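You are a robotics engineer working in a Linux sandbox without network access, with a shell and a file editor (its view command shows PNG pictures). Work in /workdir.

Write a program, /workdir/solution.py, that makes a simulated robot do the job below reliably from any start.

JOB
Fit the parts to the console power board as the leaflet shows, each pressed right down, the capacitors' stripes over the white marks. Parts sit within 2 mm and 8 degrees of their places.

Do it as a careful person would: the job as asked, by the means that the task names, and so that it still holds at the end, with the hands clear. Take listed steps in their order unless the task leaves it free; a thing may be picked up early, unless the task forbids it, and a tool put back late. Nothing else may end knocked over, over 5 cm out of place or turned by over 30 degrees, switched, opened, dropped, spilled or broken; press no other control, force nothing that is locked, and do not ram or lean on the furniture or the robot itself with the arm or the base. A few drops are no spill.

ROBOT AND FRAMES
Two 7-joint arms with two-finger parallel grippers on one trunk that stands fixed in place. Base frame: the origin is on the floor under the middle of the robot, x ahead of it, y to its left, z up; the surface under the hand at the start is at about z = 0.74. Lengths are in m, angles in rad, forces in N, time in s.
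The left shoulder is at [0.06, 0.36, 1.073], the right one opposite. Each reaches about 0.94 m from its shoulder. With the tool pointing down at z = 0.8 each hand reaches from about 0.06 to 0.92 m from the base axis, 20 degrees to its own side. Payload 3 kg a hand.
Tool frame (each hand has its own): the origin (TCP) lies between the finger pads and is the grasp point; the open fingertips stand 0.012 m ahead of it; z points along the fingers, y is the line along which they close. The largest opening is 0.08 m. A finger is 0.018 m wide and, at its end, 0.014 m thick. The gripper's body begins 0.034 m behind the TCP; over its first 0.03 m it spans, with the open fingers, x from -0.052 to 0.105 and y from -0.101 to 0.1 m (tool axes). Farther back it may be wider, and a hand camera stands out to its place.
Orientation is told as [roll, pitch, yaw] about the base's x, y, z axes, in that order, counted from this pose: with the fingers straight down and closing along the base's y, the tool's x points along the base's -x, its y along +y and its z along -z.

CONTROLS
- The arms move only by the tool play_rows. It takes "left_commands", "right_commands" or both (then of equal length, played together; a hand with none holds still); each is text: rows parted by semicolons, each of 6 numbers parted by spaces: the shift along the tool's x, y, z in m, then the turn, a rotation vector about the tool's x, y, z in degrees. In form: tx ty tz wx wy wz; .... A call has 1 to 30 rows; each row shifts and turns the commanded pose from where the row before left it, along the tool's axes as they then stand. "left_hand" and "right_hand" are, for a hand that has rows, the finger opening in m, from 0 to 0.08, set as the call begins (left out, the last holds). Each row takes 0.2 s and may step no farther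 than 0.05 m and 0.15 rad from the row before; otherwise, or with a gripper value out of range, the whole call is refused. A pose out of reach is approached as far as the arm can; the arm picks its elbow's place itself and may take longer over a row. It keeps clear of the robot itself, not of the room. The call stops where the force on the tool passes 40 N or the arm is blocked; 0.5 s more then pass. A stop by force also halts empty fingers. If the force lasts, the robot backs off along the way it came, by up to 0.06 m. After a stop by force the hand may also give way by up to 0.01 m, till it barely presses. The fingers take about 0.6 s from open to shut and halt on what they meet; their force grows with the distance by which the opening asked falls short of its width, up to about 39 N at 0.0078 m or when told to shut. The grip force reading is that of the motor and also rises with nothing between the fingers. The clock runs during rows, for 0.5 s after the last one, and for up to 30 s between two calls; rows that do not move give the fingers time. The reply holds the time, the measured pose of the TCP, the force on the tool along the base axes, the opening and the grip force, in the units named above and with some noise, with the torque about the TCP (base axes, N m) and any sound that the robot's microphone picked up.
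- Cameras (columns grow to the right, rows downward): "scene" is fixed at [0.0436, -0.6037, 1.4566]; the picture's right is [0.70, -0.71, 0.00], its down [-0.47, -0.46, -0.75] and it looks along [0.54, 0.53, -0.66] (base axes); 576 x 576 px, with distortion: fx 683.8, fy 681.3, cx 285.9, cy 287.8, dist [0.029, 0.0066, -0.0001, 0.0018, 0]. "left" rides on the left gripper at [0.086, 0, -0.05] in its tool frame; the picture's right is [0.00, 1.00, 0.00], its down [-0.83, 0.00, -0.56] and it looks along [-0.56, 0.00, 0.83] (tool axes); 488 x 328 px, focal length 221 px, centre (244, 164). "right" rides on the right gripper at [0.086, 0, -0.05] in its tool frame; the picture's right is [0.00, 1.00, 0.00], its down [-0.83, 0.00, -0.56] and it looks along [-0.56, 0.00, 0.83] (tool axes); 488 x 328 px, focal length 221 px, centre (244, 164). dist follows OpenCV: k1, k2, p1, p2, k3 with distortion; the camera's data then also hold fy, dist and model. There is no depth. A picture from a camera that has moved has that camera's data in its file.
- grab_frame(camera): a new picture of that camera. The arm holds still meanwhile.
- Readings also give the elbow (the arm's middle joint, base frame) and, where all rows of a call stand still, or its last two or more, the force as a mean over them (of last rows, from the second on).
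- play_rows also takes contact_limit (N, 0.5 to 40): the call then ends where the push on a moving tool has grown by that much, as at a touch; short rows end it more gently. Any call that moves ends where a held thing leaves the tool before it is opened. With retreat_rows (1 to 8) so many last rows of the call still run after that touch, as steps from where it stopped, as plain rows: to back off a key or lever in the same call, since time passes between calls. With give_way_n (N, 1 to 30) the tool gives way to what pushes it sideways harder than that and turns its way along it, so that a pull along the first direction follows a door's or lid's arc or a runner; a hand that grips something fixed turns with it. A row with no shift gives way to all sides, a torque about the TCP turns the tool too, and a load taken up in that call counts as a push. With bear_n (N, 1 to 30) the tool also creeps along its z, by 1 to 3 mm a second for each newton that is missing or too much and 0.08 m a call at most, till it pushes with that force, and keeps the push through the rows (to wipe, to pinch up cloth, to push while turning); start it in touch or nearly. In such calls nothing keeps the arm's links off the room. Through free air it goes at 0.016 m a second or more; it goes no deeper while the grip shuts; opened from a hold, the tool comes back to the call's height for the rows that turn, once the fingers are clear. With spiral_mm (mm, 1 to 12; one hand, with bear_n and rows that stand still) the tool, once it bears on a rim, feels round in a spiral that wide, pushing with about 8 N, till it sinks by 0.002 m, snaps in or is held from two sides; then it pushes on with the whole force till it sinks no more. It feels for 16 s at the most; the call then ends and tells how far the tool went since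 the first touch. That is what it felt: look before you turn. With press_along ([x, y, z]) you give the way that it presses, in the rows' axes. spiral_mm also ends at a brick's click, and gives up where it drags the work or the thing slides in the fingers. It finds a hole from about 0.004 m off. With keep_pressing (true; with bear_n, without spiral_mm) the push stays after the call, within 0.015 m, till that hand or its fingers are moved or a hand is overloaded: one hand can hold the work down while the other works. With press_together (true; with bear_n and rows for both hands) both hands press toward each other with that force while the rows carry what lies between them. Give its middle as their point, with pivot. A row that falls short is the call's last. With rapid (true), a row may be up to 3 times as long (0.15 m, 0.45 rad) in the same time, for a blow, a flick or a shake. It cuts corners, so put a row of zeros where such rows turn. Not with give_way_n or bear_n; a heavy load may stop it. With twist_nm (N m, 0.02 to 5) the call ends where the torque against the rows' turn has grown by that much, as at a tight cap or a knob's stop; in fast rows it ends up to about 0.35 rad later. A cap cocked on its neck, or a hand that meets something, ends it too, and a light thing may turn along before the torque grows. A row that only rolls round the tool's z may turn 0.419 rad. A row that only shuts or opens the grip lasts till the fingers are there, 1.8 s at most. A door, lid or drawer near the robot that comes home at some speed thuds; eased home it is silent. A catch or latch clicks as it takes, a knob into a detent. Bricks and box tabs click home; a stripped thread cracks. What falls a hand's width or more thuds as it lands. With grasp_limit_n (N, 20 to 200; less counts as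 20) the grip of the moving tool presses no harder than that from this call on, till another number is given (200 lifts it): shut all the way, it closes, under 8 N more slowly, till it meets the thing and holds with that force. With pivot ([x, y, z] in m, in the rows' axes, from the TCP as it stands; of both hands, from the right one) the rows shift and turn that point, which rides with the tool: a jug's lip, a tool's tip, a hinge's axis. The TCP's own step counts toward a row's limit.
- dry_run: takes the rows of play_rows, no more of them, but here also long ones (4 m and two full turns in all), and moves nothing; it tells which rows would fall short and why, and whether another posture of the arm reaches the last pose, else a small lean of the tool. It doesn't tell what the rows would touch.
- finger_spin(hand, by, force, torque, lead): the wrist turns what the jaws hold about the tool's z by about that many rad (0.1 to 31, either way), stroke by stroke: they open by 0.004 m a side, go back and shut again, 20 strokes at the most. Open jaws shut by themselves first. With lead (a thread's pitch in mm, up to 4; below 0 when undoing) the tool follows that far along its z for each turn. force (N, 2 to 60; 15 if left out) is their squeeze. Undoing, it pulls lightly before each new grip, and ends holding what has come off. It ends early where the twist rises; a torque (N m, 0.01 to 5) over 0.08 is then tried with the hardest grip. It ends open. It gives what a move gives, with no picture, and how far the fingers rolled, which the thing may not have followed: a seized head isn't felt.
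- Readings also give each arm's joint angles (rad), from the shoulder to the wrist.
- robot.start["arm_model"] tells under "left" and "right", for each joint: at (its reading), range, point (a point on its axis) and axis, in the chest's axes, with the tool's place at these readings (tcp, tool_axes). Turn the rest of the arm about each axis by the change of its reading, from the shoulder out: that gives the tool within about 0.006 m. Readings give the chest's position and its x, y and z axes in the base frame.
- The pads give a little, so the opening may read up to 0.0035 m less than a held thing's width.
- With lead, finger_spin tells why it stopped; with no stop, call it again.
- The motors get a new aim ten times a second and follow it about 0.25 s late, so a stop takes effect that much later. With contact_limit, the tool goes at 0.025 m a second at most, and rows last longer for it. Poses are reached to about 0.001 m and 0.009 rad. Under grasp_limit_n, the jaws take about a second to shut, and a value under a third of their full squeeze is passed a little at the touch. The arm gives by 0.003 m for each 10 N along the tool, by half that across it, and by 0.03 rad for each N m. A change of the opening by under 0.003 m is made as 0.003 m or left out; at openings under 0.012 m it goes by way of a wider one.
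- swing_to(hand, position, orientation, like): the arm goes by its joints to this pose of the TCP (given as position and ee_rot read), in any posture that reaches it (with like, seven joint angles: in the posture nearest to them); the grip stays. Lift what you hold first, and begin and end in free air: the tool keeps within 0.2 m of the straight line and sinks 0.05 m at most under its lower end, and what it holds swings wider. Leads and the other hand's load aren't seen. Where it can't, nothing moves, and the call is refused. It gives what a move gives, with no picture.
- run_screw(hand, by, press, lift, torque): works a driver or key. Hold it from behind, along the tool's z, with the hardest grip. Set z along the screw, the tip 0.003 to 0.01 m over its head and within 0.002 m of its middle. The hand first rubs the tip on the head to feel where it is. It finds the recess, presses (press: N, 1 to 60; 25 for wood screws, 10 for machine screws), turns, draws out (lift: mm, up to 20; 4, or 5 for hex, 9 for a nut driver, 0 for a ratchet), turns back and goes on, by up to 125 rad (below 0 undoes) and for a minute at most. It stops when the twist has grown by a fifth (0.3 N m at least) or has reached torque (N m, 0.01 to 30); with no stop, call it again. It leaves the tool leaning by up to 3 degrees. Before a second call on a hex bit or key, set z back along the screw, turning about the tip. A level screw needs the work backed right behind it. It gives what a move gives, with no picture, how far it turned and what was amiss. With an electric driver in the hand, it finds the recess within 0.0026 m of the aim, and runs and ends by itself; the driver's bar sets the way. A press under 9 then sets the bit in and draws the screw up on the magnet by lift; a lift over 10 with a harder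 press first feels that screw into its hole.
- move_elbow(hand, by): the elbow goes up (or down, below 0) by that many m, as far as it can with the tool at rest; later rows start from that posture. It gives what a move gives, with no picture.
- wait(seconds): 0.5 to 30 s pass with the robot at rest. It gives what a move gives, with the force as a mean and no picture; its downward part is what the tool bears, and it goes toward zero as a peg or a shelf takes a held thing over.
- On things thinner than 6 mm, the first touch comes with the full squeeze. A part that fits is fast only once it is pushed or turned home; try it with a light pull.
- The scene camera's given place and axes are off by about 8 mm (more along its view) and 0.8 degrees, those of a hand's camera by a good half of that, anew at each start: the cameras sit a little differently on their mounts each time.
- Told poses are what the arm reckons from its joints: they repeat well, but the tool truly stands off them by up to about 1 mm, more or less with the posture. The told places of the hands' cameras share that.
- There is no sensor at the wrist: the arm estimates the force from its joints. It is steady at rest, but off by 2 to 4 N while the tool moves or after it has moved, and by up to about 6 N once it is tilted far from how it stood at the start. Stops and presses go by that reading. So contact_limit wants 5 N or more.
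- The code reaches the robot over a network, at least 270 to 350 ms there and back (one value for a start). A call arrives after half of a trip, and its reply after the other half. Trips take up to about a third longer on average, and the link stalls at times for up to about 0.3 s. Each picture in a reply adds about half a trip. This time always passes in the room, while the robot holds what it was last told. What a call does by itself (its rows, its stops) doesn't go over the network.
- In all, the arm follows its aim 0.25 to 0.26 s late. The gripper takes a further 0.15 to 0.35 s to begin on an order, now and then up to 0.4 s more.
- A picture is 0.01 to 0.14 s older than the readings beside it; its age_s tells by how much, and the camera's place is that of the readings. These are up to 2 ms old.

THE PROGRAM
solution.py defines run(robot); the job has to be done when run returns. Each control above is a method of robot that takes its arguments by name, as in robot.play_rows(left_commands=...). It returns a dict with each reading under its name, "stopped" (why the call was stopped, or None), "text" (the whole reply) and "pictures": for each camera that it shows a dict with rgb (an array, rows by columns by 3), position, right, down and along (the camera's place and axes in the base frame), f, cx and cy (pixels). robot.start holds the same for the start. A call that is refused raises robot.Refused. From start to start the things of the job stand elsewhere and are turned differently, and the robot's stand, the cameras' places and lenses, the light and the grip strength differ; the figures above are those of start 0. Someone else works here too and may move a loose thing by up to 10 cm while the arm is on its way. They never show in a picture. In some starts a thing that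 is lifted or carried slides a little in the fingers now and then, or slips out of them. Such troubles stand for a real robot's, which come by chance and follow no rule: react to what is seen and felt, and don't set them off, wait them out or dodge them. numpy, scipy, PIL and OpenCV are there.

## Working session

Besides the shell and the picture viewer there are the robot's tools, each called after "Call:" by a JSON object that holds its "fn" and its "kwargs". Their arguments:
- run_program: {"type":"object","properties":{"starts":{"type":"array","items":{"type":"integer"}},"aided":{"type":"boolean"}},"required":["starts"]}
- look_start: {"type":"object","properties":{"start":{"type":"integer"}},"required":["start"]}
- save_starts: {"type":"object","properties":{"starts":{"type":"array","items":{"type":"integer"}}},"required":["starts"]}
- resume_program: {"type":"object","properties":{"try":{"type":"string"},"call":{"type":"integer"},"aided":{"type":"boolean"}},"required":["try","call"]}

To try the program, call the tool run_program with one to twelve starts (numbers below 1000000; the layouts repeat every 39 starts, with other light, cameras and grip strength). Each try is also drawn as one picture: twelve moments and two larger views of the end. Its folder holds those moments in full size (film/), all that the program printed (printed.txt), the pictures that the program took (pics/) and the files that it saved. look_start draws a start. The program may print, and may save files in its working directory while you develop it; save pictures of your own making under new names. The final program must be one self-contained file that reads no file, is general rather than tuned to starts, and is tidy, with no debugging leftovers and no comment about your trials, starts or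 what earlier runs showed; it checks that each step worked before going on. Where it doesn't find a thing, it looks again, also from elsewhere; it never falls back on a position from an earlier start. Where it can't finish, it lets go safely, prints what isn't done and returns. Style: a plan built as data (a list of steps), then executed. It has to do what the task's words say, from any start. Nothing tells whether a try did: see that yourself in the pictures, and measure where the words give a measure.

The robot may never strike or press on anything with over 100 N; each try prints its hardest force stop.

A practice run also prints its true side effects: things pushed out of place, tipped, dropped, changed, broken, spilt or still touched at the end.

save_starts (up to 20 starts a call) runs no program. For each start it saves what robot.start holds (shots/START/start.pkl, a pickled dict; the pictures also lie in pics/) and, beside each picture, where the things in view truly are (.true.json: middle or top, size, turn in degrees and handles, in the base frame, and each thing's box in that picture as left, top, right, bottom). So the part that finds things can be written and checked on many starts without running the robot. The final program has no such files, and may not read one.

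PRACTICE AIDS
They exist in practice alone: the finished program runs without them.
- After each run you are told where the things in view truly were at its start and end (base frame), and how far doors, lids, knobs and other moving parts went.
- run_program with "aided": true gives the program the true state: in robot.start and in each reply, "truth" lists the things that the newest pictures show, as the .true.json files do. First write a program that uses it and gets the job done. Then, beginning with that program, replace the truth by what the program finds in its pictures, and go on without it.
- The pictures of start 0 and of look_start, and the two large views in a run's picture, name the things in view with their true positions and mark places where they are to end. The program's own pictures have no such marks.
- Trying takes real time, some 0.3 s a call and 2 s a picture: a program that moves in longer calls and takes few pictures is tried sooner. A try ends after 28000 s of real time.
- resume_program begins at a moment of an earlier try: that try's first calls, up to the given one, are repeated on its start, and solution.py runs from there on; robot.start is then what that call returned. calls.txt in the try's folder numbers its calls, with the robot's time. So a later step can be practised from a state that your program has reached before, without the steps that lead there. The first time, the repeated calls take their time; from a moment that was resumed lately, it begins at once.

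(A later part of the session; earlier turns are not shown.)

```bash
cd /workdir; cat src/60_solids* src/65_arms*
```

```text
# --------------------------------------------------------------------------------- clearances

FAR = 30 * MM


@dataclass
class Solids:
    """Boxes, and cylinders about their own z axis, for checking clearances."""
    centres: np.ndarray
    axes: np.ndarray
    halves: np.ndarray
    round: np.ndarray

    def __add__(self, other):
        return Solids(*(np.concatenate(pair) for pair in zip(vars(self).values(), vars(other).values())))

    def __getitem__(self, index):
        return Solids(*(column[index] for column in vars(self).values()))

    def at(self, poses):
        """The solids at one pose, or at each of several."""
        poses = np.reshape(poses, (-1, 1, 4, 4))
        centres = (poses[..., :3, :3] @ self.centres[..., None])[..., 0] + poses[..., :3, 3]
        return Solids(centres.reshape(-1, 3), (poses[..., :3, :3] @ self.axes).reshape(-1, 3, 3),
                      np.tile(self.halves, (len(poses), 1)), np.tile(self.round, len(poses)))

    def extent(self, direction):
        """The least and the greatest reach of all the solids along a direction."""
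        middles, spans = self.centres @ direction, self.reach(np.reshape(direction, (1, 3)))[:, 0]
        return np.min(middles - spans), np.max(middles + spans)

    def reach(self, directions):
        """How far each solid reaches from its centre along each of its directions."""
        spans = np.abs(directions @ self.axes) * self.halves[:, None]
        return np.where(self.round[:, None], np.hypot(spans[..., 0], spans[..., 1]) + spans[..., 2], spans.sum(-1))


def solid(x, y, z, round=False):
    """One solid from its extents in mm; a side given as one number reaches that far both ways."""
    ends = np.array([(-side, side) if np.isscalar(side) else side for side in (x, y, z)]) * MM
    return Solids(ends.mean(1)[None], np.eye(3)[None], np.diff(ends).T / 2, np.array([round]))


NOTHING = solid(0, 0, 0)[:0]


def gaps(moving, poses, fixed, far=FAR):
    """For each pose of the moving solids, a lower bound of their distance to the fixed ones, `far` at most."""
    placed = moving.at(poses)
    if not len(placed.round):
        return np.zeros(0)
    spans = placed.reach(np.eye(3))
    low, high = (placed.centres - spans).min(0) - far, (placed.centres + spans).max(0) + far
    fixed = fixed[np.all(np.abs(fixed.centres - (low + high) / 2) < fixed.reach(np.eye(3)) + (high - low) / 2, 1)]
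    result = np.full(len(placed.round), far)
    apart = np.abs(placed.centres[:, None] - fixed.centres)
    apart -= spans[:, None] + fixed.reach(np.eye(3))
    first, second = np.nonzero(apart.max(-1) < far)
    for start in range(0, len(first), 4000):
        a, b = placed[first[start:start + 4000]], fixed[second[start:start + 4000]]
        offset = (b.centres - a.centres)[:, None]
        own, other = a.axes.transpose(0, 2, 1), b.axes.transpose(0, 2, 1)
        radial = [offset - np.sum(offset * axes[:, 2:], -1, keepdims=True) * axes[:, 2:] for axes in (own, other)]
        directions = np.concatenate([own, other, *radial, np.cross(own[:, :, None], other[:, None]).reshape(-1, 9, 3)], 1)
        length = np.linalg.norm(directions, axis=-1)
        spaces = np.abs(np.sum(directions * offset, -1)) - a.reach(directions) - b.reach(directions)
        spaces = np.where(length > 1e-4, spaces / np.maximum(length, 1e-4), -1)
        np.minimum.at(result, first[start:start + 4000], spaces.max(1))
    return result.reshape(-1, len(moving.round)).min(1)


HAND_BODY = (solid(21, 101, (-97, -34)) + solid((-52, -22), 15, (-80, -45))
             + solid((72, 106), 15, (-78, -47)) + solid((20, 75), 15, (-88, -58))
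             + solid(45, 45, (-230, -97), round=True) + solid(22, 101, (-140, -97)))


@cache
def finger_solids(opening, narrowest=None, spare=0.0):
    """The room that the fingers take at one opening, or on their way to a narrower one; `spare` widens them."""
    outer, inner = opening / MM / 2, (opening if narrowest is None else narrowest) / MM / 2
    fingers = NOTHING
    for side in (1, -1):
        for half, start, end, z in ((8.8, 0, 14.4, (-6, 12)), (9.5, 0, 20.3, (-16, -6)), (10.5, 6, 26, (-34, -16))):
            fingers += solid(half + spare / MM, sorted((side * (inner + start), side * (outer + end))), z)
    return fingers


@cache
def part_solids(name, with_pins=True):
    kind = KINDS[name]
    body = solid(kind.size[0] / 2, kind.size[1] / 2, (0, kind.size[2]), kind.round)
    bounds = np.abs(body.centres) + body.halves + 1e-6
    for flat in (solid(*sides) for sides in kind.flats):
        if np.any(np.abs(flat.centres) + flat.halves > bounds):
            body += flat
    (x0, y0), (x1, y1) = np.min(kind.pins, 0) - 0.8, np.max(kind.pins, 0) + 0.8
    return body + solid((x0, x1), (y0, y1), (-PIN_LENGTH, 0)) if with_pins else body

# --------------------------------------------------------------------------------------- arms

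OPEN = 0.08
CAMERA_PLACE = np.array([0.086, 0.0, -0.05])
CAMERA_AXIS = np.array([-0.5625, 0.0, 0.8268])


class Trouble(Exception):
    """A step did not go as planned."""


class Chain:
    """The joints of one arm, to tell beforehand what it can reach."""

    def __init__(self, model, chest):
        self.zero = np.array(model["at"])
        self.low, self.high = np.transpose(model["range"])
        self.low[3] = 0.5
        self.points = apply(chest, model["point"])
        self.axes = np.array(model["axis"]) @ chest[:3, :3].T
        self.axes /= np.linalg.norm(self.axes, axis=1, keepdims=True)
        self.home = chest @ pose(model["tcp"], frame(model["tool_axes"][2], model["tool_axes"][0]))

    def forward(self, joints):
        """The tool's pose and its Jacobian."""
        R, shift = np.eye(3), np.zeros(3)
        axes, points = np.empty((2, 7, 3))
        for i, angle in enumerate(joints - self.zero):
            axes[i], points[i] = R @ self.axes[i], R @ self.points[i] + shift
            R = R @ cv2.Rodrigues(self.axes[i] * angle)[0]
            shift = points[i] - R @ self.points[i]
        T = pose(shift, R) @ self.home
        return T, np.vstack([np.cross(axes, T[:3, 3] - points).T, axes.T])

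    def follow(self, joints, path):
        """The joint angles at the end of a path of poses, or None if the arm cannot follow it."""
        for goal in path:
            for _ in range(8):
                T, J = self.forward(joints)
                error = np.r_[goal[:3, 3] - T[:3, 3], cv2.Rodrigues(goal[:3, :3] @ T[:3, :3].T)[0].ravel()]
                if np.linalg.norm(error) < 4e-3:
                    break
                ease = np.clip(np.minimum(joints - self.low, self.high - joints) / 0.4, 0.15, 1)
                pull = -0.15 * joints * (np.arange(7) == 2)
                step = pull + ease * (J.T @ np.linalg.solve((J * ease) @ J.T + 2e-4 * np.eye(6), error - J @ pull))
                joints = np.clip(joints + step / max(1, np.abs(step).max() / 0.5), self.low + 0.06, self.high - 0.06)
            else:
                return None
        return joints

    def strain(self, joints):
        """From 0 in an easy posture to about 1 at the end of a joint's range."""
        room = np.minimum(joints - self.low, self.high - joints) / np.r_[np.full(6, 0.5), 0.25]
        return np.sum(np.clip(1 - room, 0, 1) ** 2)


def yaw_and_lean(T):
    """A tool's orientation as a turn about the vertical (degrees) and a lean (rotation vector)."""
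    axis = np.cross(-Z, T[:3, 2])
    lean = axis * np.arctan2(np.linalg.norm(axis), -T[2, 2]) / max(np.linalg.norm(axis), 1e-9)
    level = cv2.Rodrigues(-lean)[0] @ T[:3, :3] @ FINGERS_DOWN
    return np.degrees(np.arctan2(level[1, 0], level[0, 0])), lean


def nearest_turn(angle, near):
    return near + (angle - near + 180) % 360 - 180


def straight(start, goal, stride=0.035, twist=7.0):
    """Poses along the straight way to a goal, the start left out."""
    count = int(max(1, np.ceil(distance(start, goal) / stride), np.ceil(angle_between(start, goal) / twist)))
    return [between(start, goal, (i + 1) / count) for i in range(count)]


class Arm:
    """One arm: its newest readings, its aim, its camera's calibration and what it holds."""

    def __init__(self, hand, start):
        self.hand = hand
        self.side = SIDE[hand]
        self.chain = Chain(start["arm_model"][hand], pose(start["chest position"], np.transpose(start["chest axes"])))
        self.wrist_middle = (self.chain.low[6] + self.chain.high[6]) / 2
        self.park = pose((0.50, 0.45 * self.side, 1.01), pointing())
        self.offset = np.zeros(3)   # of the tool from where the readings put it
        self.card = None
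        self.load = None            # the part that it holds, posed in the tool frame
        self.span = OPEN            # the opening at which the fingers met that part
        self.read(start)
        self.aim = self.tool
        picture = start["pictures"][hand]
        self.eye = inverse(self.tool) @ pose(picture["position"], frame(picture["along"], picture["right"]))
        self.rest = self.chain.follow(self.joints, straight(self.tool, self.park))

    def read(self, reply):
        rotation = Rotation.from_euler("xyz", reply[f"{self.hand}_ee_rot"]).as_matrix() @ FINGERS_DOWN
        self.tool = pose(reply[f"{self.hand}_position"] + self.offset, rotation)
        self.joints = np.array(reply[f"{self.hand}_joint angles"])
        self.opening = reply[f"{self.hand}_opening"]
        self.force = np.array(reply[f"{self.hand}_contact_force"])

    def solids(self):
        """The hand with its load, in the tool frame."""
        hand = HAND_BODY + finger_solids(self.opening)
        return hand + part_solids(self.load.name).at(self.load.pose) if self.load else hand

    def bearing(self, T):
        x, y, _ = T[:3, 3] - self.chain.points[0]
        return np.degrees(np.arctan2(y, x))

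    def sweep(self, start, wrist, goal, stride=0.035, twist=7.0):
        """Poses from a start, with that angle of the last joint, to a goal, turning as the wrist allows."""
        (yaw0, lean0), (yaw1, lean1) = yaw_and_lean(start), yaw_and_lean(goal)
        yaw0 = nearest_turn(yaw0, self.bearing(start) + self.side * np.degrees(wrist))
        yaw1 = nearest_turn(yaw1, self.bearing(goal) + self.side * np.degrees(self.wrist_middle))
        turning = np.hypot(yaw1 - yaw0, np.degrees(np.linalg.norm(lean1 - lean0)))
        count = int(max(1, np.ceil(distance(start, goal) / stride), np.ceil(turning / twist)))
        return [pose(start[:3, 3] + share * (goal[:3, 3] - start[:3, 3]),
                     cv2.Rodrigues(lean0 + share * (lean1 - lean0))[0] @ pointing(yaw0 + share * (yaw1 - yaw0)))
                for share in np.arange(1, count + 1) / count]

    def strain_at(self, goal):
        """How awkward a pose is for this arm; infinite if it is out of reach or too far on the other's side."""
        across = -self.side * apply(goal, -0.1 * Z)[1]
        if across > 0.22:
            return np.inf
        joints = self.rest.copy()
        joints[0] -= self.side * np.radians(self.bearing(goal) - self.bearing(self.park))
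        joints = self.chain.follow(joints, self.sweep(self.chain.forward(joints)[0], joints[6], goal, 0.12, 25))
        return np.inf if joints is None else self.chain.strain(joints) + 2 * max(0.0, across)

    def rows(self, path):
        """A path from the present aim in the robot's notation."""
        steps = (to_vector(inverse(last) @ goal) for last, goal in zip([self.aim, *path], path))
        text = "; ".join(" ".join(f"{value:.6f}" for value in (*step[:3], *np.degrees(step[3:]))) for step in steps)
        return {f"{self.hand}_commands": text}


class Rig:
    """The robot: moves along lists of poses, works the fingers and takes pictures."""

    def __init__(self, robot):
        self.robot = robot
        self.arms = {hand: Arm(hand, robot.start) for hand in HANDS}
        self.lost_at = None         # where a part was last known to be before it went missing

    def other(self, arm):
        return self.arms[OTHER[arm.hand]]

    def take(self, reply):
        for arm in self.arms.values():
            arm.read(reply)
            if distance(arm.tool, arm.aim) > 6 * MM or angle_between(arm.tool, arm.aim) > 2.5:
                arm.aim = arm.tool
        for arm in self.arms.values():
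            if arm.load and arm.opening < 0.5 * arm.span:
                arm.load, arm.aim, self.lost_at = None, arm.tool, arm.tool[:3, 3]
                raise Trouble(f"the part slipped out of the {arm.hand} hand")
        return reply

    def play(self, arm, path, opening=None, **options):
        """Send the tool through the poses, one row each, and return the last reply."""
        if opening is not None:
            options[f"{arm.hand}_hand"] = float(np.clip(opening, 0, OPEN))
        for first in range(0, len(path), 30):
            rows, arm.aim = arm.rows(path[first:first + 30]), path[first:first + 30][-1]
            try:
                reply = self.take(self.robot.play_rows(**rows, **options))
            except self.robot.Refused as refusal:
                arm.aim = arm.tool
                raise Trouble(f"the robot refused a move: {refusal}") from refusal
            if reply["stopped"] or "bear_n" in options or arm.aim is arm.tool:
                arm.aim = arm.tool
                break
        return reply

    def can_follow(self, arm, path):
        text = self.robot.dry_run(**arm.rows(path[::-int(np.ceil(len(path) / 30))][::-1]))["text"]
        if text != "every row is in reach": trace("  dry:", text[text.find("("):][:150])  # DBG
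        return "would" not in text

    def unwind(self, arm):
        """Bring an arm that stands at its parking place back into its easy posture."""
        if np.abs(arm.joints - arm.rest).max() > 0.35:
            with suppress(self.robot.Refused):
                self.take(self.robot.swing_to(hand=arm.hand, position=list(arm.park[:3, 3]), orientation=[0, 0, 0],
                                              like=list(arm.rest)))
                arm.aim = arm.tool

    def move(self, arm, path, opening=None, **options):
        """Follow a path through free air and make sure that the tool got to its end."""
        reply = self.play(arm, [*path, path[-1]], opening, **options)
        if reply["stopped"]:
            raise Trouble(f"the {arm.hand} arm was stopped: {reply['stopped']}")
        if distance(arm.tool, path[-1]) > 6 * MM or angle_between(arm.tool, path[-1]) > 2.5:
            raise Trouble(f"the {arm.hand} arm fell short of its goal")

    def slide(self, arm, goal, stride=0.01, **options):
        self.move(arm, straight(arm.aim, goal, stride), **options)

    def settle(self, arm, goal):
        """Take out what friction in the joints has left between the tool and a pose close by."""
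        for _ in range(2):
            if distance(arm.tool, goal) > 0.6 * MM or angle_between(arm.tool, goal) > 0.5:
                before = to_vector(inverse(goal) @ arm.tool)  # DBG
                arm.aim = arm.tool
                self.play(arm, [goal])
                trace("    settle", before * [1e3, 1e3, 1e3, 57, 57, 57], to_vector(inverse(goal) @ arm.tool) * [1e3, 1e3, 1e3, 57, 57, 57])  # DBG

    def grip(self, arm, opening):
        """Set the fingers and wait until they are there."""
        self.play(arm, [arm.aim] * 5, opening)

    def look(self, arm, even_out=True):
        picture = self.robot.grab_frame(camera=arm.hand)["pictures"][arm.hand]
        view = View(arm.hand, picture["rgb"], np.array([picture["f"], picture["cx"], picture["cy"]]),
                    arm.tool @ arm.eye, arm.tool, arm.opening)
        view.hidden = finger_nearness(view, view.tool, view.opening)
        if arm.card is not None:
            view.colours = balanced(view.rgb, arm.card, even_out)
        return view


def viewpoint(target, away, rotation):
    """The tool pose, so turned, at which its camera looks straight at a point from that far away."""
    return pose(target - rotation @ (CAMERA_PLACE + away * CAMERA_AXIS), rotation)
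```

```bash
cd /workdir; cat src/70_bench*
```

```text
# ---------------------------------------------------------------------------------- the bench

PAD_BOXES = [((x - width / 2, x + width / 2), (y - depth / 2, y + depth / 2), (0, 9)) for (x, y), (width, depth) in PADS]
MAT_BOX, TICKET_BOX = (330, 150, (-8, 0)), ((-319, -241), (143, 148), (0, 47))
TRAY_SOLIDS = sum((solid(*sides) for sides in PAD_BOXES + [MAT_BOX, TICKET_BOX]), solid(900, (-178, 600), (-40, -8)))
TRAY_SHAPE = Shape([face for sides in PAD_BOXES for face in box(*sides, "pad")] + box(*MAT_BOX, "mat")
                   + box(*TICKET_BOX, "other") + box((-462, 500), (-173, 330), (-9, -8), "table"))
BOARD_SOLIDS = solid(119, 69, (-18, 1))
BOARD_SHAPE = Shape(box(112, 63, (-1, 0), "board") + box(121, 71, (-18, -8), "other") + box(116, 66, (-8, -1), "other"))
LEAFLET_LEAN = pose(rotation=turn(X, -20))
LEAFLET_SOLIDS = (solid(210, (0, 6), (0, 282)).at(LEAFLET_LEAN) + solid(210, (0, 193), (0, 8))
                  + solid(210, (-30, 0), (0, 282)).at(pose(193 * MM * Y, turn(X, 20))))
SURE = 40.0                     # the lead from which it is clear which way round a part is
LEAFLET_SHAPE = Shape(prism(0, [(-3, 0), (195, 0), (96, 268)], -212, 212, "other"))


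@dataclass(eq=False)
class Part:
    """A part: its kind, and its pose in the frame of the base or of the tool that holds it."""
    name: str
    pose: np.ndarray
    gain: float = 0.0           # the area (mm2) that it explains in a picture
    share: float = 0.0          # the same as a share of its outline
    pins: float = 0.0           # the area that its pins add to the gain, over all pictures
    merit: float = 0.0          # the gain over all pictures, the pins counting fourfold
    lead: float = 0.0           # how much all pictures so far favour it over itself turned by half

    @property
    def middle(self):
        return apply(self.pose, KINDS[self.name].middle)

    @property
    def credible(self):
        return self.gain > 15 and self.share > 0.45 * KINDS[self.name].distinct


def fitted_part(name, T, views, **options):
    """The part at the pose near T that fits the pictures best."""
    kind = KINDS[name]
    T, areas = fit_shape(kind.shape, T, views, **options)
    gain, cover = areas.sum(0)
    pins = gain - sum(compare(kind.body, T, view, steps=False, whole=kind.shape)[0][0] for view in views)
    return Part(name, T, gain / max(1, np.count_nonzero(areas[:, 1])), gain / max(cover, 1.0), pins, gain + 3 * pins)


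def refined(part, views, **options):
    return fitted_part(part.name, part.pose, views, stages=(1, 0.5, 0, 0, 0), **options)


def turned(part, rotation):
    """The pose of a part after a turn about its middle, told in its own axes."""
    middle = KINDS[part.name].middle
    return part.pose @ pose(middle - rotation @ middle, rotation)


def best_turned(part, rotations, views, **options):
    """The part that fits the pictures best after one of these turns."""
    rivals = [fitted_part(part.name, turned(part, rotation), views, stages=(1, 0.5, 0), **options) for rotation in rotations]
    return refined(max(rivals, key=lambda rival: rival.merit), views, **options)


def best_way_round(part, before, views, **options):
    """The part as it is, or turned in one of the ways that look nearly alike; `before` is what was known of it."""
    kind = KINDS[part.name]
    if part.pins < 0.2:
        rival = best_turned(part, [turn(X, 180), turn(Y, 180)], views, **options)
        trace("    upside down?", round(part.merit), round(rival.merit), round(part.pins, 2), round(rival.pins, 2))  # DBG
        part = rival if rival.merit > part.merit + 0.6 * min(before.lead, SURE) else part
    if kind.round:
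        rival = best_turned(part, [turn(Z, angle) for angle in (45, 90, 135, 225, 270, 315)], views, **options)
        part = rival if rival.merit > part.merit else part
    if kind.either_way:
        return replace(part, lead=SURE)
    rival = best_turned(part, [turn(Z, 180)], views, **options)
    same_axis = max(0.0, part.pose[:3, 2] @ before.pose[:3, 2])
    lead = part.merit - rival.merit + min(before.lead, 2 * SURE) * same_axis * (part.pose[:3, 0] @ before.pose[:3, 0])
    trace("    ways", round(part.merit), round(rival.merit), "had", round(before.lead), "now", round(lead))  # DBG
    return replace(part if lead > 0 else rival, lead=abs(lead))


def align(guess, inner, outer, views, images, reach):
    """The pose on the table at which the images are highest at `inner` points and lowest at `outer` ones."""
    for step, count, twist in ((6 * MM, round(reach / (6 * MM)), 2.0), (2 * MM, 3, 0.8), (0.7 * MM, 2, 0.25)):
        shifts = np.arange(-count, count + 1) * step
        poses = guess @ np.array([pose((x, y, 0), turn(Z, yaw)) for yaw in np.arange(-2, 3) * twist
                                  for x in shifts for y in shifts])
        sides = [points @ poses[:, :3, :3].transpose(0, 2, 1) + poses[:, None, :3, 3] for points in (inner, outer)]
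        scores = np.zeros(len(poses))
        for view, image in zip(views, images):
            (high, seen), (low, also_seen) = (view.sample(image, points) for points in sides)
            scores += np.sum(np.tanh(high - low) * (seen & also_seen), 1)
        guess = poses[np.argmax(scores)]
    return guess


class Bench:
    """What is known of the things on the table."""

    def __init__(self, board):
        self.board = board
        self.tray = board @ pose((0, -40 * MM, -BOARD_HEIGHT))
        self.leaflet = board @ pose((0, 118.5 * MM, -BOARD_HEIGHT - MAT_THICKNESS))
        self.leaflet_found = False
        self.loose = []
        self.fitted = []

    def seat(self, place):
        """The pose of the part that belongs on a footprint."""
        return self.board @ pose((*np.array(PLACES[place][1]) * MM, 0))

    def fixtures(self):
        shifts = [0.0] if self.leaflet_found else [-0.12, 0.12]
        solids = (TRAY_SOLIDS.at(self.tray) + BOARD_SOLIDS.at(self.board)
                  + LEAFLET_SOLIDS.at([self.leaflet @ pose(shift * X) for shift in shifts]))
        for place in self.fitted:
            solids += part_solids(PLACES[place][0], False).at(self.seat(place))
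        return solids

    def obstacles(self, but=None):
        return sum((part_solids(part.name).at(part.pose) for part in self.loose if part is not but), self.fixtures())

    def locate_tray(self, views):
        """The tray, by its dark pads on the green mat."""
        sides = np.array([(1, 0), (-1, 0), (0, 1), (0, -1)])
        inner, outer = (np.array([[*np.add(middle, side * (np.array(size) / 2 + margin)), height]
                                  for middle, size in PADS for side in sides]) * MM
                        for margin, height in ((-2, 9), (2, 0)))
        images = [-2.5 * blurred(view.colours[..., 1], 1.2) for view in views]
        self.tray = align(self.tray, inner, outer, views, images, 0.05)

    def locate_leaflet(self, views):
        """The leaflet, by its white margin."""
        inner, outer = (apply(LEAFLET_LEAN, np.array(
            [(side * (210 + margin), 0, height) for side in (-1, 1) for height in range(10, 150, 12)]
            + [(along, 0, 2 - margin) for along in range(-200, 201, 25)]) * MM) for margin in (-4, 4))
        images = [6 * np.log(blurred(view.rgb[..., 0] + np.float32(20), 0.8)) for view in views]
        self.leaflet = align(self.leaflet, inner, outer, views, images, 0.11)
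        self.leaflet_found = True

    def locate_board(self, views):
        """The board, by the edge of its deep green."""
        edge = [((x, side * 63), (0, side)) for x in range(-100, 101, 10) for side in (1, -1)]
        edge += [((side * 112, y), (side, 0)) for y in range(-50, 51, 6) for side in (1, -1)]
        inner, outer = (np.array([[*np.add(point, np.multiply(out, margin)), 0] for point, out in edge]) * MM
                        for margin in (-3, 3))
        images = [blurred(3 * np.log((view.colours[..., 1] + 0.1) / (view.colours[..., 0] + 0.1)), 1.0) for view in views]
        self.board = align(self.board, inner, outer, views, images, 0.11)

    def track_board(self, view):
        """Follow the board, which gives a little to every press, by the free footprints in a view; tell if any show."""
        marks = []
        for place in PLACES.keys() - self.fitted:
            centre = np.array(PLACES[place][1]) * MM
            half = (np.array(KINDS[PLACES[place][0]].size[:2]) / 2 + 3) * MM
            grid = [[*(centre + half * share), 0] for share in itertools.product((-0.7, 0, 0.7), repeat=2)]
            away = np.linalg.norm(self.seat(place)[:3, 3] - view.camera[:3, 3])
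            if away < 0.22 and view.sample(view.ground, apply(self.board, grid))[1].sum() >= 5:
                offset, score = match_print(view, self.board, centre, half, 8 * MM, 0.35 * MM)
                marks += [(*centre, *offset, 0.25 * MM * (away / 0.12) ** 2)] if score > 0.55 else []
                trace("      mark", place, offset * 1e3, round(score, 2), round(away, 2))  # DBG
        if not marks:
            return False
        x, y, dx, dy, spread = np.transpose(sorted(marks))

        def errors(v):
            return np.r_[(v[0] - v[2] * y - dx) / spread, (v[1] + v[2] * x - dy) / spread, v / (4 * MM, 4 * MM, 0.01)]

        u, v, angle = least_squares(errors, [np.median(dx), np.median(dy), 0], loss="soft_l1", x_scale=(MM, MM, 0.01)).x
        self.board = self.board @ pose((u, v, 0), turn(Z, np.degrees(angle)))
        trace("  board moved", np.array([u * 1e3, v * 1e3, np.degrees(angle)]), len(marks))  # DBG
        return True

    def backdrop(self, view):
        """Note in a view what it shows where no loose part lies, and what may hide one."""
        things = [(TRAY_SHAPE, self.tray), (BOARD_SHAPE, self.board), (LEAFLET_SHAPE, self.leaflet)]
        things += [(KINDS[PLACES[place][0]].shape, self.seat(place)) for place in self.fitted]
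        window = (0, 0, *view.rgb.shape[1::-1])
        ground, nearest = np.zeros(view.rgb.shape[:2], np.uint8), np.zeros(view.rgb.shape[:2], np.float32)
        for shape, T in things:
            labels, nearness = draw(shape, inverse(view.camera) @ T, view.lens, window)
            codes = np.array([0] + [GROUNDS.index(name if name in GROUNDS else "other") for name in shape.materials], np.uint8)
            ground, nearest = np.where(nearness > nearest, codes[labels], ground), np.maximum(nearness, nearest)
        flat = np.isin(ground, [GROUNDS.index(name) for name in ("table", "mat", "board")])
        view.hidden = np.maximum(view.hidden, np.where(flat, 0, nearest / (1 + 4 * MM * nearest)))
        view.ground = ground.copy()
        for name, width in (("other", 7), ("pad", 3)):
            code = GROUNDS.index(name)
            view.ground[cv2.dilate((ground == code).astype(np.uint8), np.ones((width, width), np.uint8)) > 0] = code
        return view

    def levels(self, point):
        """The heights of what a part may rest on at a point."""
        x, y, _ = apply(inverse(self.tray), point)
        inside_mat = min(TRAY_HALF - np.abs([x, y]))
        inside_board = min(BOARD_HALF - np.abs(apply(inverse(self.board), point)[:2]))
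        on_pad = any(np.all(np.abs((x, y) - np.array(middle) * MM) < (np.array(size) / 2 + 6) * MM) for middle, size in PADS)
        choices = ((-MAT_THICKNESS, inside_mat < 8 * MM), (0.0, inside_mat > -12 * MM and inside_board < 8 * MM),
                   (PAD_HEIGHT, on_pad), (BOARD_HEIGHT, inside_board > -8 * MM))
        return [self.tray[2, 3] + height for height, possible in choices if possible]

    def is_safe(self, point, floor):
        """Whether a part that rests at that height can be slid to a point without tipping over an edge."""
        u, v, _ = apply(inverse(self.tray), point)
        inside_mat = min(TRAY_HALF - np.abs([u, v]))
        return abs(u) < 0.42 and -0.135 < v < 0.3 and (inside_mat > 8 * MM or floor < self.tray[2, 3] - 4 * MM)

    def oddities(self, views, centre, half):
        """Points of the table at which the views show something that is not accounted for."""
        step, heights = 2 * MM, (2 * MM, 9 * MM, 16 * MM)
        plain = [GROUNDS.index(name) for name in ("table", "mat", "pad")]
        total = np.zeros((len(heights), *(np.round(2 * half[::-1] / step).astype(int) + 1), 2), np.float32)
        for view in views:
            smooth = blurred(view.colours, 0.7)
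            odd = material_scores(smooth, view.ground == GROUNDS.index("pad"))[..., -1]
            ripple = blurred(np.abs(smooth[..., 1] - blurred(smooth[..., 1], 3)), 1.5)
            bare = cv2.erode((view.ground == GROUNDS.index("table")).astype(np.uint8), np.ones((9, 9), np.uint8))
            odd = np.maximum(odd, bare * np.minimum(4 * ripple, 0.6))
            for part in self.loose:
                labels = draw(KINDS[part.name].shape, inverse(view.camera) @ part.pose, view.lens, (0, 0, *odd.shape[::-1]))[0]
                odd[cv2.dilate(labels, np.ones((7, 7), np.uint8)) > 0] = 0
            usable = np.isin(view.ground, plain) & (view.hidden * (view.camera[2, 3] - self.tray[2, 3] - 0.03) < 1)
            image = np.dstack([odd * usable, usable]).astype(np.float32)
            total += np.array([view.flat(image, self.tray @ pose(height * Z), centre, half, step) for height in heights])
        level = np.max([blurred(layer[..., 0] / np.maximum(layer[..., 1], 0.9), 2) for layer in total], 0)
        rows, columns = np.nonzero((level == cv2.dilate(level, np.ones((13, 13), np.uint8))) & (level > 0.2))
        order = np.argsort(-level[rows, columns])
        spots = np.column_stack([columns, rows])[order] * step + centre - half
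        return apply(self.tray, np.column_stack([spots, np.full(len(spots), 8 * MM)]))

    @staticmethod
    def best_views(views, point, count=4):
        """The nearest views that show a point and the space round it."""
        around = point + 12 * MM * np.array([X, Y, -X, -Y]) + 4 * MM * Z
        good = [view for view in views if view.sample(view.ground, around)[1].sum() >= 3]
        return sorted(good, key=lambda view: np.sum((view.camera[:3, 3] - point) ** 2) / (view.camera[2, 3] - point[2]))[:count]

    def identify(self, names, views, point, reach):
        """The kind and pose of part that explains the views round a point best."""
        proposals = propose(names, views, point[:2], reach, self.levels(point))
        kinds = list(dict.fromkeys(name for _, name, _ in proposals))[:4]
        tries = [item for rank, kind in enumerate(kinds)
                 for item in [item for item in proposals if item[1] == kind][:(3, 2, 2, 1)[rank]]]
        rough = sorted((fitted_part(name, T, views, stages=(1.5, 1.5, 1, 0.5, 0)) for _, name, T in tries),
                       key=lambda part: -part.gain)
        return max((refined(part, views) for part in rough[:2]), key=lambda part: part.gain)

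    def can_rest(self, part):
        """Whether a part lies on the fixed things, neither deep inside them nor in the air."""
        fixed = self.fixtures()
        return (gaps(part_solids(part.name, False), part.pose, fixed)[0] > -5 * MM
                and gaps(part_solids(part.name), part.pose, fixed)[0] < 6 * MM)

    def clashes(self, part):
        """The loose parts that would share their room with this one."""
        body = part_solids(part.name, False)
        return [other for other in self.loose
                if gaps(body, part.pose, part_solids(other.name, False).at(other.pose))[0] < -4 * MM]

    def discover(self, views, centre, half):
        """Add the parts that the views show in a region of the tray's frame and that are not yet known."""
        for spot in self.oddities(views, np.asarray(centre), np.asarray(half)):
            near = self.best_views(views, spot)
            if not near or any(np.linalg.norm((part.middle - spot)[:2]) < 16 * MM for part in self.loose):
                continue
            part = self.identify(self.wanted(), near, spot, 12 * MM)
            trace("  spot", spot * 1e3, len(near), part.name, part.middle * 1e3, round(part.gain), round(part.share, 2))  # DBG
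            rivals = self.clashes(part)
            if part.credible and self.can_rest(part) and all(part.gain > rival.gain for rival in rivals):
                self.loose = [other for other in self.loose if other not in rivals] + [part]

    def review(self, views, target):
        """Check the parts round a target against new, close views; return the target as it now lies, or None."""
        point = target.middle
        self.loose = [part for part in self.loose if part is not target]
        for part in list(self.loose):
            near = self.best_views(views, part.middle)
            if near and np.linalg.norm(part.middle - point) < 0.08:
                fresh = fitted_part(part.name, part.pose, near, stages=(1, 0.5, 0) if len(near) > 1 else ())
                self.loose.remove(part)
                self.loose += [fresh] if fresh.credible else []
        near, found = self.best_views(views, point), None
        if len(near) > 1:
            kept = fitted_part(target.name, target.pose, near)
            found = max(kept, self.identify(self.wanted(), near, point, 7 * MM), key=lambda part: part.gain)
            found = best_way_round(refined(found, near), replace(target, lead=0.0), near)
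            trace("  review", target.name, "->", found.name, found.middle * 1e3, found.pose[2, :3], round(kept.gain), round(found.gain), round(found.share, 2))  # DBG
        if found and found.credible and self.can_rest(found):
            self.loose = [part for part in self.loose if part not in self.clashes(found)] + [found]
        self.discover(views, apply(inverse(self.tray), point)[:2], (0.09, 0.09))
        return found if found in self.loose and found.name == target.name else None

    def wanted(self):
        """The kinds of the parts that are not yet fitted."""
        return list(dict.fromkeys(kind for place, (kind, _) in PLACES.items() if place not in self.fitted))
```

```bash
cd /workdir; cat src/75_grasps*
```

```text
# ---------------------------------------------------------------------------- choosing grasps

TIP = 12 * MM
NARROWEST = 13 * MM                         # the gripper takes a detour to any opening below this
PICK_PLAYS = ((7 * MM, 0.0), (5 * MM, 0.15), (3 * MM, 0.5), (2 * MM, 1.2))    # room beside each finger, and its cost
SEAT_PLAYS = ((5 * MM, 0.0), (3.5 * MM, 0.15), (2.2 * MM, 0.5))
SET_DOWN_COST = 2.5
PUSHING_TIPS = ((0.0, (-14.4, 14.4)), (OPEN, (40, 54.4)), (OPEN, (-54.4, -40)))    # both shut, or either one
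APPROACH = 45 * MM                          # the last, straight stretch of the way to a grasp


@dataclass(eq=False)
class Grasp:
    """A way to hold a part: the tool's pose in the part's frame."""
    pose: np.ndarray
    width: float
    hold: float                 # from 0 to 1, how much of the pads bears on the part
    cost: float = 0.0
    opening: float = OPEN       # before it is taken, or after it is let go


class Flat:
    """A pair of opposite sides of a part: a frame midway between them, whose y is the closing direction."""

    def __init__(self, extents, rotation, cost=0.0):
        self.half = extents.reach(rotation.T)[0]
        self.frame = pose(extents.centres[0], rotation)
        self.width = round(2 * self.half[1], 4)
        self.cost = cost

    def grasps(self, directions, points):
        """Grasps with the fingers at these angles from straight down the part, and these grasp points (x, z)."""
        poses = np.array([pose((x, 0, z), turn(Y, angle) @ FINGERS_DOWN) for angle, (x, z) in zip(directions, points)])
        return [Grasp(self.frame @ T, self.width, hold, self.cost) for T, hold in zip(poses, self.hold(poses))]

    def hold(self, poses):
        """How well pads at these poses in this frame cover the sides, if they come down a little amiss."""
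        steps = (np.arange(12) + 0.5) / 6 - 1
        points = np.array([(x, 0, z) for x in steps * self.half[0] for z in steps * self.half[2]])
        x, _, z = np.moveaxis((points - poses[:, None, :3, 3]) @ poses[:, :3, :3], -1, 0) / MM
        inside = np.clip(np.minimum(6.5 - np.abs(x), np.minimum(9.5 - z, z + 6)) / 2 + 0.5, 0, 1)
        area = 4 * self.half[0] * self.half[2] / MM ** 2
        return np.minimum(inside.mean(1) * area / min(110, 0.42 * area), 1)


def side_flat(kind, angle):
    rotation = turn(Z, angle)
    if kind.round:
        return Flat(solid(1, kind.size[0] / 2, (1, kind.size[2])).at(pose(rotation=rotation)), rotation)
    extents = solid(*kind.flats[round(angle / 90 + 1) % 2])
    return Flat(extents, rotation, 0.4 * (extents.reach(rotation.T)[0, 0] < 4 * MM))


def side_flats(kind):
    return [side_flat(kind, angle) for angle in range(0, 360, 15 if kind.round else 90)]


@cache
def top_grasps(name):
    """Grasps from the top of a part, upright or leaning a little."""
    grasps = []
    for flat in side_flats(KINDS[name]):
        for lean in (0, 20, -20):
            back = turn(Y, lean)[[0, 2], 2]
            points = [(0, flat.half[2] - cover * MM + 3 * MM) + 9 * MM * back for cover in np.arange(4.5, 19.1, 1.5)]
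            for grasp in flat.grasps([lean] * len(points), points):
                grasp.cost += 2.5 * (1 - grasp.hold) + 3 * (grasp.hold < 0.35) + 0.05 * abs(lean) + 4 * grasp.pose[2, 3]
                grasps += [grasp] if grasp.hold > 0.15 else []
    return grasps


def table_grasps(part, shallow=False):
    """Grasps that come down on a part as it lies; `shallow` ones take it with the very tips of the fingers."""
    kind, down = KINDS[part.name], -part.pose[2, :3]
    flats = side_flats(kind)
    if kind.round and abs(down[2]) < 0.9:
        rolls = (0, 6, -6, 12, -12) if shallow else (0, 10, -10)
        flats = [side_flat(kind, np.degrees(np.arctan2(down[1], down[0])) + roll + half) for roll in rolls for half in (0, 180)]
    grasps = []
    for flat in flats:
        x, y, z = down @ flat.frame[:3, :3]
        if abs(y) > 0.5:
            continue
        plumb = np.degrees(np.arctan2(-x, -z))
        square = 90 * round(plumb / 90)
        across, along = (flat.half[[0, 2]] if square % 180 == 0 else flat.half[[2, 0]])
        sideways, back = turn(Y, square)[[0, 2]][:, [0, 2]].T
        offsets = np.arange(-across - 4 * MM, across + 4.1 * MM, 1.5 * MM) if square % 180 else np.arange(-2, 3) * 3 * MM
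        if kind.round and square % 180 == 0:
            offsets = [0.0]
        if along < 2 * MM:
            depths = np.array([4.5, 3.5, 2.5, 1.5, 0.5, -0.5, -1.5] if shallow else [8, 6, 4.5, 3]) * MM
        else:
            depths = np.array([7, 6, 5, 4, 3, 2] if shallow else [17, 14, 12, 10.5, 9, 7.5, 6, 4.5, 3.5]) * MM
            depths = depths[depths < max(2 * along, 9 * MM)] - along
        for lean in (0, 12, -12, 24, -24, 36, -36):
            if abs(square + lean - plumb) > 40:
                continue
            shaft = 9 * MM * turn(Y, square + lean)[[0, 2], 2]
            choices = list(itertools.product(offsets, depths))
            points = [offset * sideways + (3 * MM - depth) * back + shaft for offset, depth in choices]
            for grasp, (offset, depth) in zip(flat.grasps([square + lean] * len(points), points), choices):
                grasp.cost += (1.2 * (1 - grasp.hold) + 0.012 * abs(lean) + 0.008 * abs(square + lean - plumb) + 2 * abs(y)
                               + (0 if square % 180 else 60 * abs(offset)))
                grasp.cost += shallow * (2 + 300 * (depths[0] - depth) + 150 * max(0.0, abs(offset) - across + 6 * MM))
                grasps += [grasp] if shallow or grasp.hold > 0.22 else []
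    return grasps


def with_room(grasps, part_pose, obstacles, plays, margin=1.4 * MM):
    """Those grasps for which the hand has room at a pose of the part, each with the opening that there is room for."""
    kept = []
    for width in {grasp.width for grasp in grasps}:
        group = [grasp for grasp in grasps if grasp.width == width]
        poses = part_pose @ np.array([grasp.pose for grasp in group])
        body = gaps(HAND_BODY, poses, obstacles, 10 * MM)
        left = np.flatnonzero(body > margin + 2.6 * MM)
        for play, cost in plays:
            opening = max(width + 2 * play, NARROWEST)
            fingers = finger_solids(opening, width, max(0.5 * play - 1.5 * MM, 0.0))
            free = gaps(fingers, poses[left], obstacles, 2 * MM) > margin
            kept += [replace(group[i], cost=group[i].cost + cost + 80 * (10 * MM - body[i]), opening=opening) for i in left[free]]
            left = left[~free]
    return sorted(kept, key=lambda grasp: grasp.cost)


def within_reach(arm, grasps, part_pose):
    """The grasps that an arm can reach, and leave upward, with the strain added to their cost."""
    strains, kept = {}, []
    for grasp in grasps:
        T = part_pose @ grasp.pose
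        key = tuple(np.round(T[:3, :3], 2).ravel())
        if key not in strains:
            strains[key] = max(arm.strain_at(shifted(T, lift * Z)) for lift in (-5 * MM, 0.06))
        kept += [replace(grasp, cost=grasp.cost + 1.5 * strains[key])] if np.isfinite(strains[key]) else []
    return sorted(kept, key=lambda grasp: grasp.cost)


def seats(bench, place):
    """The poses in which a part is right on its footprint."""
    halves = (0, 180) if KINDS[PLACES[place][0]].either_way else (0,)
    return [bench.seat(place) @ pose(rotation=turn(Z, half)) for half in halves]


def seatings(bench, arm, place, grasps, margin=1.4 * MM):
    """The ways in which an arm can set a part on its footprint with these grasps: (grasp, seat), best first."""
    upright = [grasp for grasp in grasps if grasp.pose[2, 2] < -0.87 - 30 * (margin - 1.4 * MM)]
    ways = [(grasp, seat) for seat in seats(bench, place)
            for grasp in within_reach(arm, with_room(upright, seat, bench.obstacles(), SEAT_PLAYS, margin), seat)]
    return sorted(ways, key=lambda way: way[0].cost)


def best_pair(giving, taking, margin):
    """The cheapest grasps of two hands on one part that leave each other room: (cost, giving, taking)."""
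    best = (np.inf, None, None)
    giving = [grasp for grasp in giving if grasp.pose[2, 2] > -0.5 and abs(grasp.pose[2, 1]) < 0.5]
    for width in {grasp.width for grasp in giving}:
        group = [grasp for grasp in giving if grasp.width == width]
        poses, costs = np.array([grasp.pose for grasp in group]), np.array([grasp.cost for grasp in group])
        fingers = finger_solids(max(width + 7 * MM, NARROWEST), width)
        for second in taking:
            left = np.flatnonzero(costs + second.cost < best[0])
            opening = max(second.width + 8 * MM, NARROWEST)
            other = finger_solids(opening, second.width).at(second.pose)
            left = left[gaps(fingers[[0, 3]], poses[left], other[[0, 3]], 2 * margin) > margin][:60]
            other += HAND_BODY.at(second.pose)
            left = left[gaps(fingers, poses[left], other, 2 * margin) > margin]
            left = left[gaps(HAND_BODY, poses[left], other, 3 * margin) > 2 * margin]
            if len(left):
                best = (costs[left[0]] + second.cost, group[left[0]], replace(second, opening=opening))
    return best


def push_headings(part):
    """The headings in which a part may be shoved, each with its cost: a can goes best along its axis."""
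    x, y, _ = [axis for axis in part.pose[:3, :3].T if abs(axis[2]) < 0.75][-1]
    rolls = KINDS[part.name].round and abs(part.pose[2, 2]) < 0.75
    costs = (0, 3, 4, 3) if rolls else (0, 1, 0, 1)
    return sorted(((np.degrees(np.arctan2(y, x)) + 45 * i, costs[i % 4]) for i in range(8)), key=lambda way: way[1])


def pushers(part, heading, opening, sides):
    """Tool poses that put a fingertip, which spans these sides, just behind a part; and their costs."""
    direction, across = turn(Z, heading)[:, :2].T
    body = part_solids(part.name).at(part.pose)
    (floor, top), rear = body.extent(Z), body.extent(direction)[0]
    heights = [height for height in floor + np.array([2, 7, 11.5, 13]) * MM if height < top - 2.5 * MM]
    poses, costs = [], []
    for quarter, lean, roll in itertools.product(range(0, 360, 90), (0, -15, -30, 15, 30), (0, 15, -15)):
        rotation = turn(across, lean) @ turn(direction, roll) @ pointing(heading + quarter)
        tip = solid(8.8, sides, (8, 12)).at(pose(rotation=rotation))
        for height, aside in itertools.product(heights, np.array([0, 3.5, -3.5, 6.5, -6.5]) * MM):
            poses.append(pose(direction * (rear - 4 * MM - tip.extent(direction)[1]) + Z * (height - tip.extent(Z)[0])
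                              + across * (across @ (part.middle - tip.centres[0]) + aside), rotation))
            costs.append(0.02 * abs(lean) + 0.03 * abs(roll) + 150 * abs(aside) + 60 * (height - floor) + 4 * opening)
    free = gaps(HAND_BODY + finger_solids(opening), poses, body, 3 * MM) > 1.5 * MM
    return np.array(poses)[free], np.array(costs)[free]


class Planner:
    """Chooses the hand and the grasp with which to take a part for one footprint."""

    def __init__(self, bench, arms, place):
        self.bench, self.arms, self.place = bench, arms, place
        self.detour = SET_DOWN_COST         # of laying the part down and taking it anew
        self.finals = {arm.hand: [grasp for grasp, _ in seatings(bench, arm, place, top_grasps(PLACES[place][0]))]
                       for arm in arms}

    def choose(self, part):
        """The cheapest way to begin: (cost, arm, grasp); the cost is infinite if the part cannot be taken."""
        obstacles = self.bench.obstacles(part)
        best = self.best_of(with_room(table_grasps(part), part.pose, obstacles, PICK_PLAYS), part)
        if best[0] > self.detour + 2:
            tight = with_room(table_grasps(part, True), part.pose, obstacles, PICK_PLAYS, 0.0)
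            best = min(best, self.best_of(tight, part), key=lambda option: option[0])
        return best

    def best_of(self, roomy, part):
        options = [(np.inf, None, None)]
        for arm in self.arms:
            grasps = within_reach(arm, roomy, part.pose)
            if not grasps:
                continue
            options.append((self.detour + grasps[0].cost, arm, grasps[0]))
            keen = [replace(grasp, cost=grasp.cost + 1.3 * (1 - grasp.hold) + 2.5 * np.hypot(*grasp.pose[:2, 2]))
                    for grasp in grasps]
            for direct, _ in seatings(self.bench, arm, self.place, keen)[:1]:
                options.append((direct.cost, arm, next(grasp for grasp in grasps if grasp.pose is direct.pose)))
            cost, giving, _ = best_pair(grasps, self.finals[OTHER[arm.hand]], 2.6 * MM)
            options.append((cost, arm, giving))
        return min(options, key=lambda option: option[0])

    def push(self, part):
        """The best way to shove a part to where it can be taken: (cost, arm, tool pose, opening, shift)."""
        obstacles, body = self.bench.obstacles(part), part_solids(part.name)
        floor, raised = body.at(part.pose).extent(Z)[0], shifted(part.pose, 2 * MM * Z)
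        tightest = min(0.0, gaps(body, raised, obstacles)[0]) - 1 * MM
        best = (np.inf, None, None, None, None)
        for heading, penalty in push_headings(part):
            ways = {opening_and_sides: pushers(part, heading, *opening_and_sides) for opening_and_sides in PUSHING_TIPS}
            for step in range(23):
                shift = step * 5 * MM * turn(Z, heading) @ X
                if (penalty + 0.1 * step > best[0] or gaps(body, shifted(raised, shift), obstacles)[0] < tightest
                        or (step and not self.bench.is_safe(part.middle + shift, floor))):
                    break
                for key, (poses, costs) in ways.items():
                    free = gaps(HAND_BODY + finger_solids(key[0]), pose(shift) @ poses, obstacles, 3 * MM) > 2 * MM
                    ways[key] = poses[free], costs[free]
                left = [(cost, T, key[0]) for key, way in ways.items() for T, cost in zip(*way)]
                if step % 3 == 1 and step > 1:
                    for (cost, T, opening), arm in itertools.product(sorted(left, key=lambda way: way[0]), self.arms):
                        if (strain := arm.strain_at(T) + arm.strain_at(shifted(T, shift))) < 1.5:
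                            cost += penalty + 0.1 * step + strain + self.cost(part, shifted(part.pose, shift))
                            best = min(best, (cost, arm, T, opening, shift), key=lambda option: option[0])
                            break
        return best

    def cost(self, part, T):
        """What it would cost to take a part if it lay at another pose."""
        home, part.pose = part.pose, T
        cost = self.choose(part)[0]
        part.pose = home
        return cost


def meeting_pose(bench, giver, giving, taker, taking):
    """A pose of a part in the air at which two arms can hold it with these grasps, or None."""
    inward, outward = giving.pose[:3, 2], taking.pose[:3, 2]
    across, down = outward - inward, outward + inward
    ups = [-down] if np.linalg.norm(down) > 0.7 else [turn(across / np.linalg.norm(across), angle) @ taking.pose[:3, 0]
                                                      for angle in range(0, 360, 45)]
    tilts = [(0, 0, 0)] + [(a, b, c) for a in (0, 20, -20) for b in (0, -25, 15) for c in (0, 25, -25) if a or b or c]
    obstacles, best = bench.obstacles(), (np.inf, None)
    for (roll, pitch, swing), up in itertools.product(tilts, ups):
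        penalty = 0.004 * (abs(roll) + abs(pitch) + abs(swing))
        rotation = turn(Z, swing) @ turn(Y, pitch) @ turn(X, roll) @ frame(giver.side * Y, Z) @ frame(across, up).T
        for height in (0.10, 0.14, 0.18):
            T = pose(apply(bench.tray, (0, -0.06, height)) - rotation @ taking.pose[:3, 3], rotation)
            ends = [(arm, T @ grasp.pose @ pose(-back * Z)) for arm, grasp in ((giver, giving), (taker, taking))
                    for back in (0, APPROACH)]
            wrists = [apply(end, -0.21 * Z)[2] - bench.tray[2, 3] for _, end in ends]
            if min(wrists) < 0.17 or gaps(HAND_BODY, [end for _, end in ends], obstacles).min() < 20 * MM:
                continue
            cost = penalty + 4 * (height - 0.10) + 3 * max(0.0, 0.24 - min(wrists))
            for arm, end in ends:
                cost += 0.5 * arm.strain_at(end) if cost < best[0] else np.inf
            best = min(best, (cost, T), key=lambda option: option[0])
            break
    return best[1]


def resting_grips(load):
    """Tool orientations in which a held part would lie flat on the table."""
    directions = [side * axis for axis in load.pose[:3, :3].T for side in (1, -1)]
    if KINDS[load.name].round:
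        directions[:4] = [frame(directions[4], Z + 1e-6 * X)[:, 0]]
    down = max(directions, key=lambda direction: direction[2])
    return [pointing(yaw) @ frame(down, X).T for yaw in (0, 90, -90, 45, -45, 180)]
```

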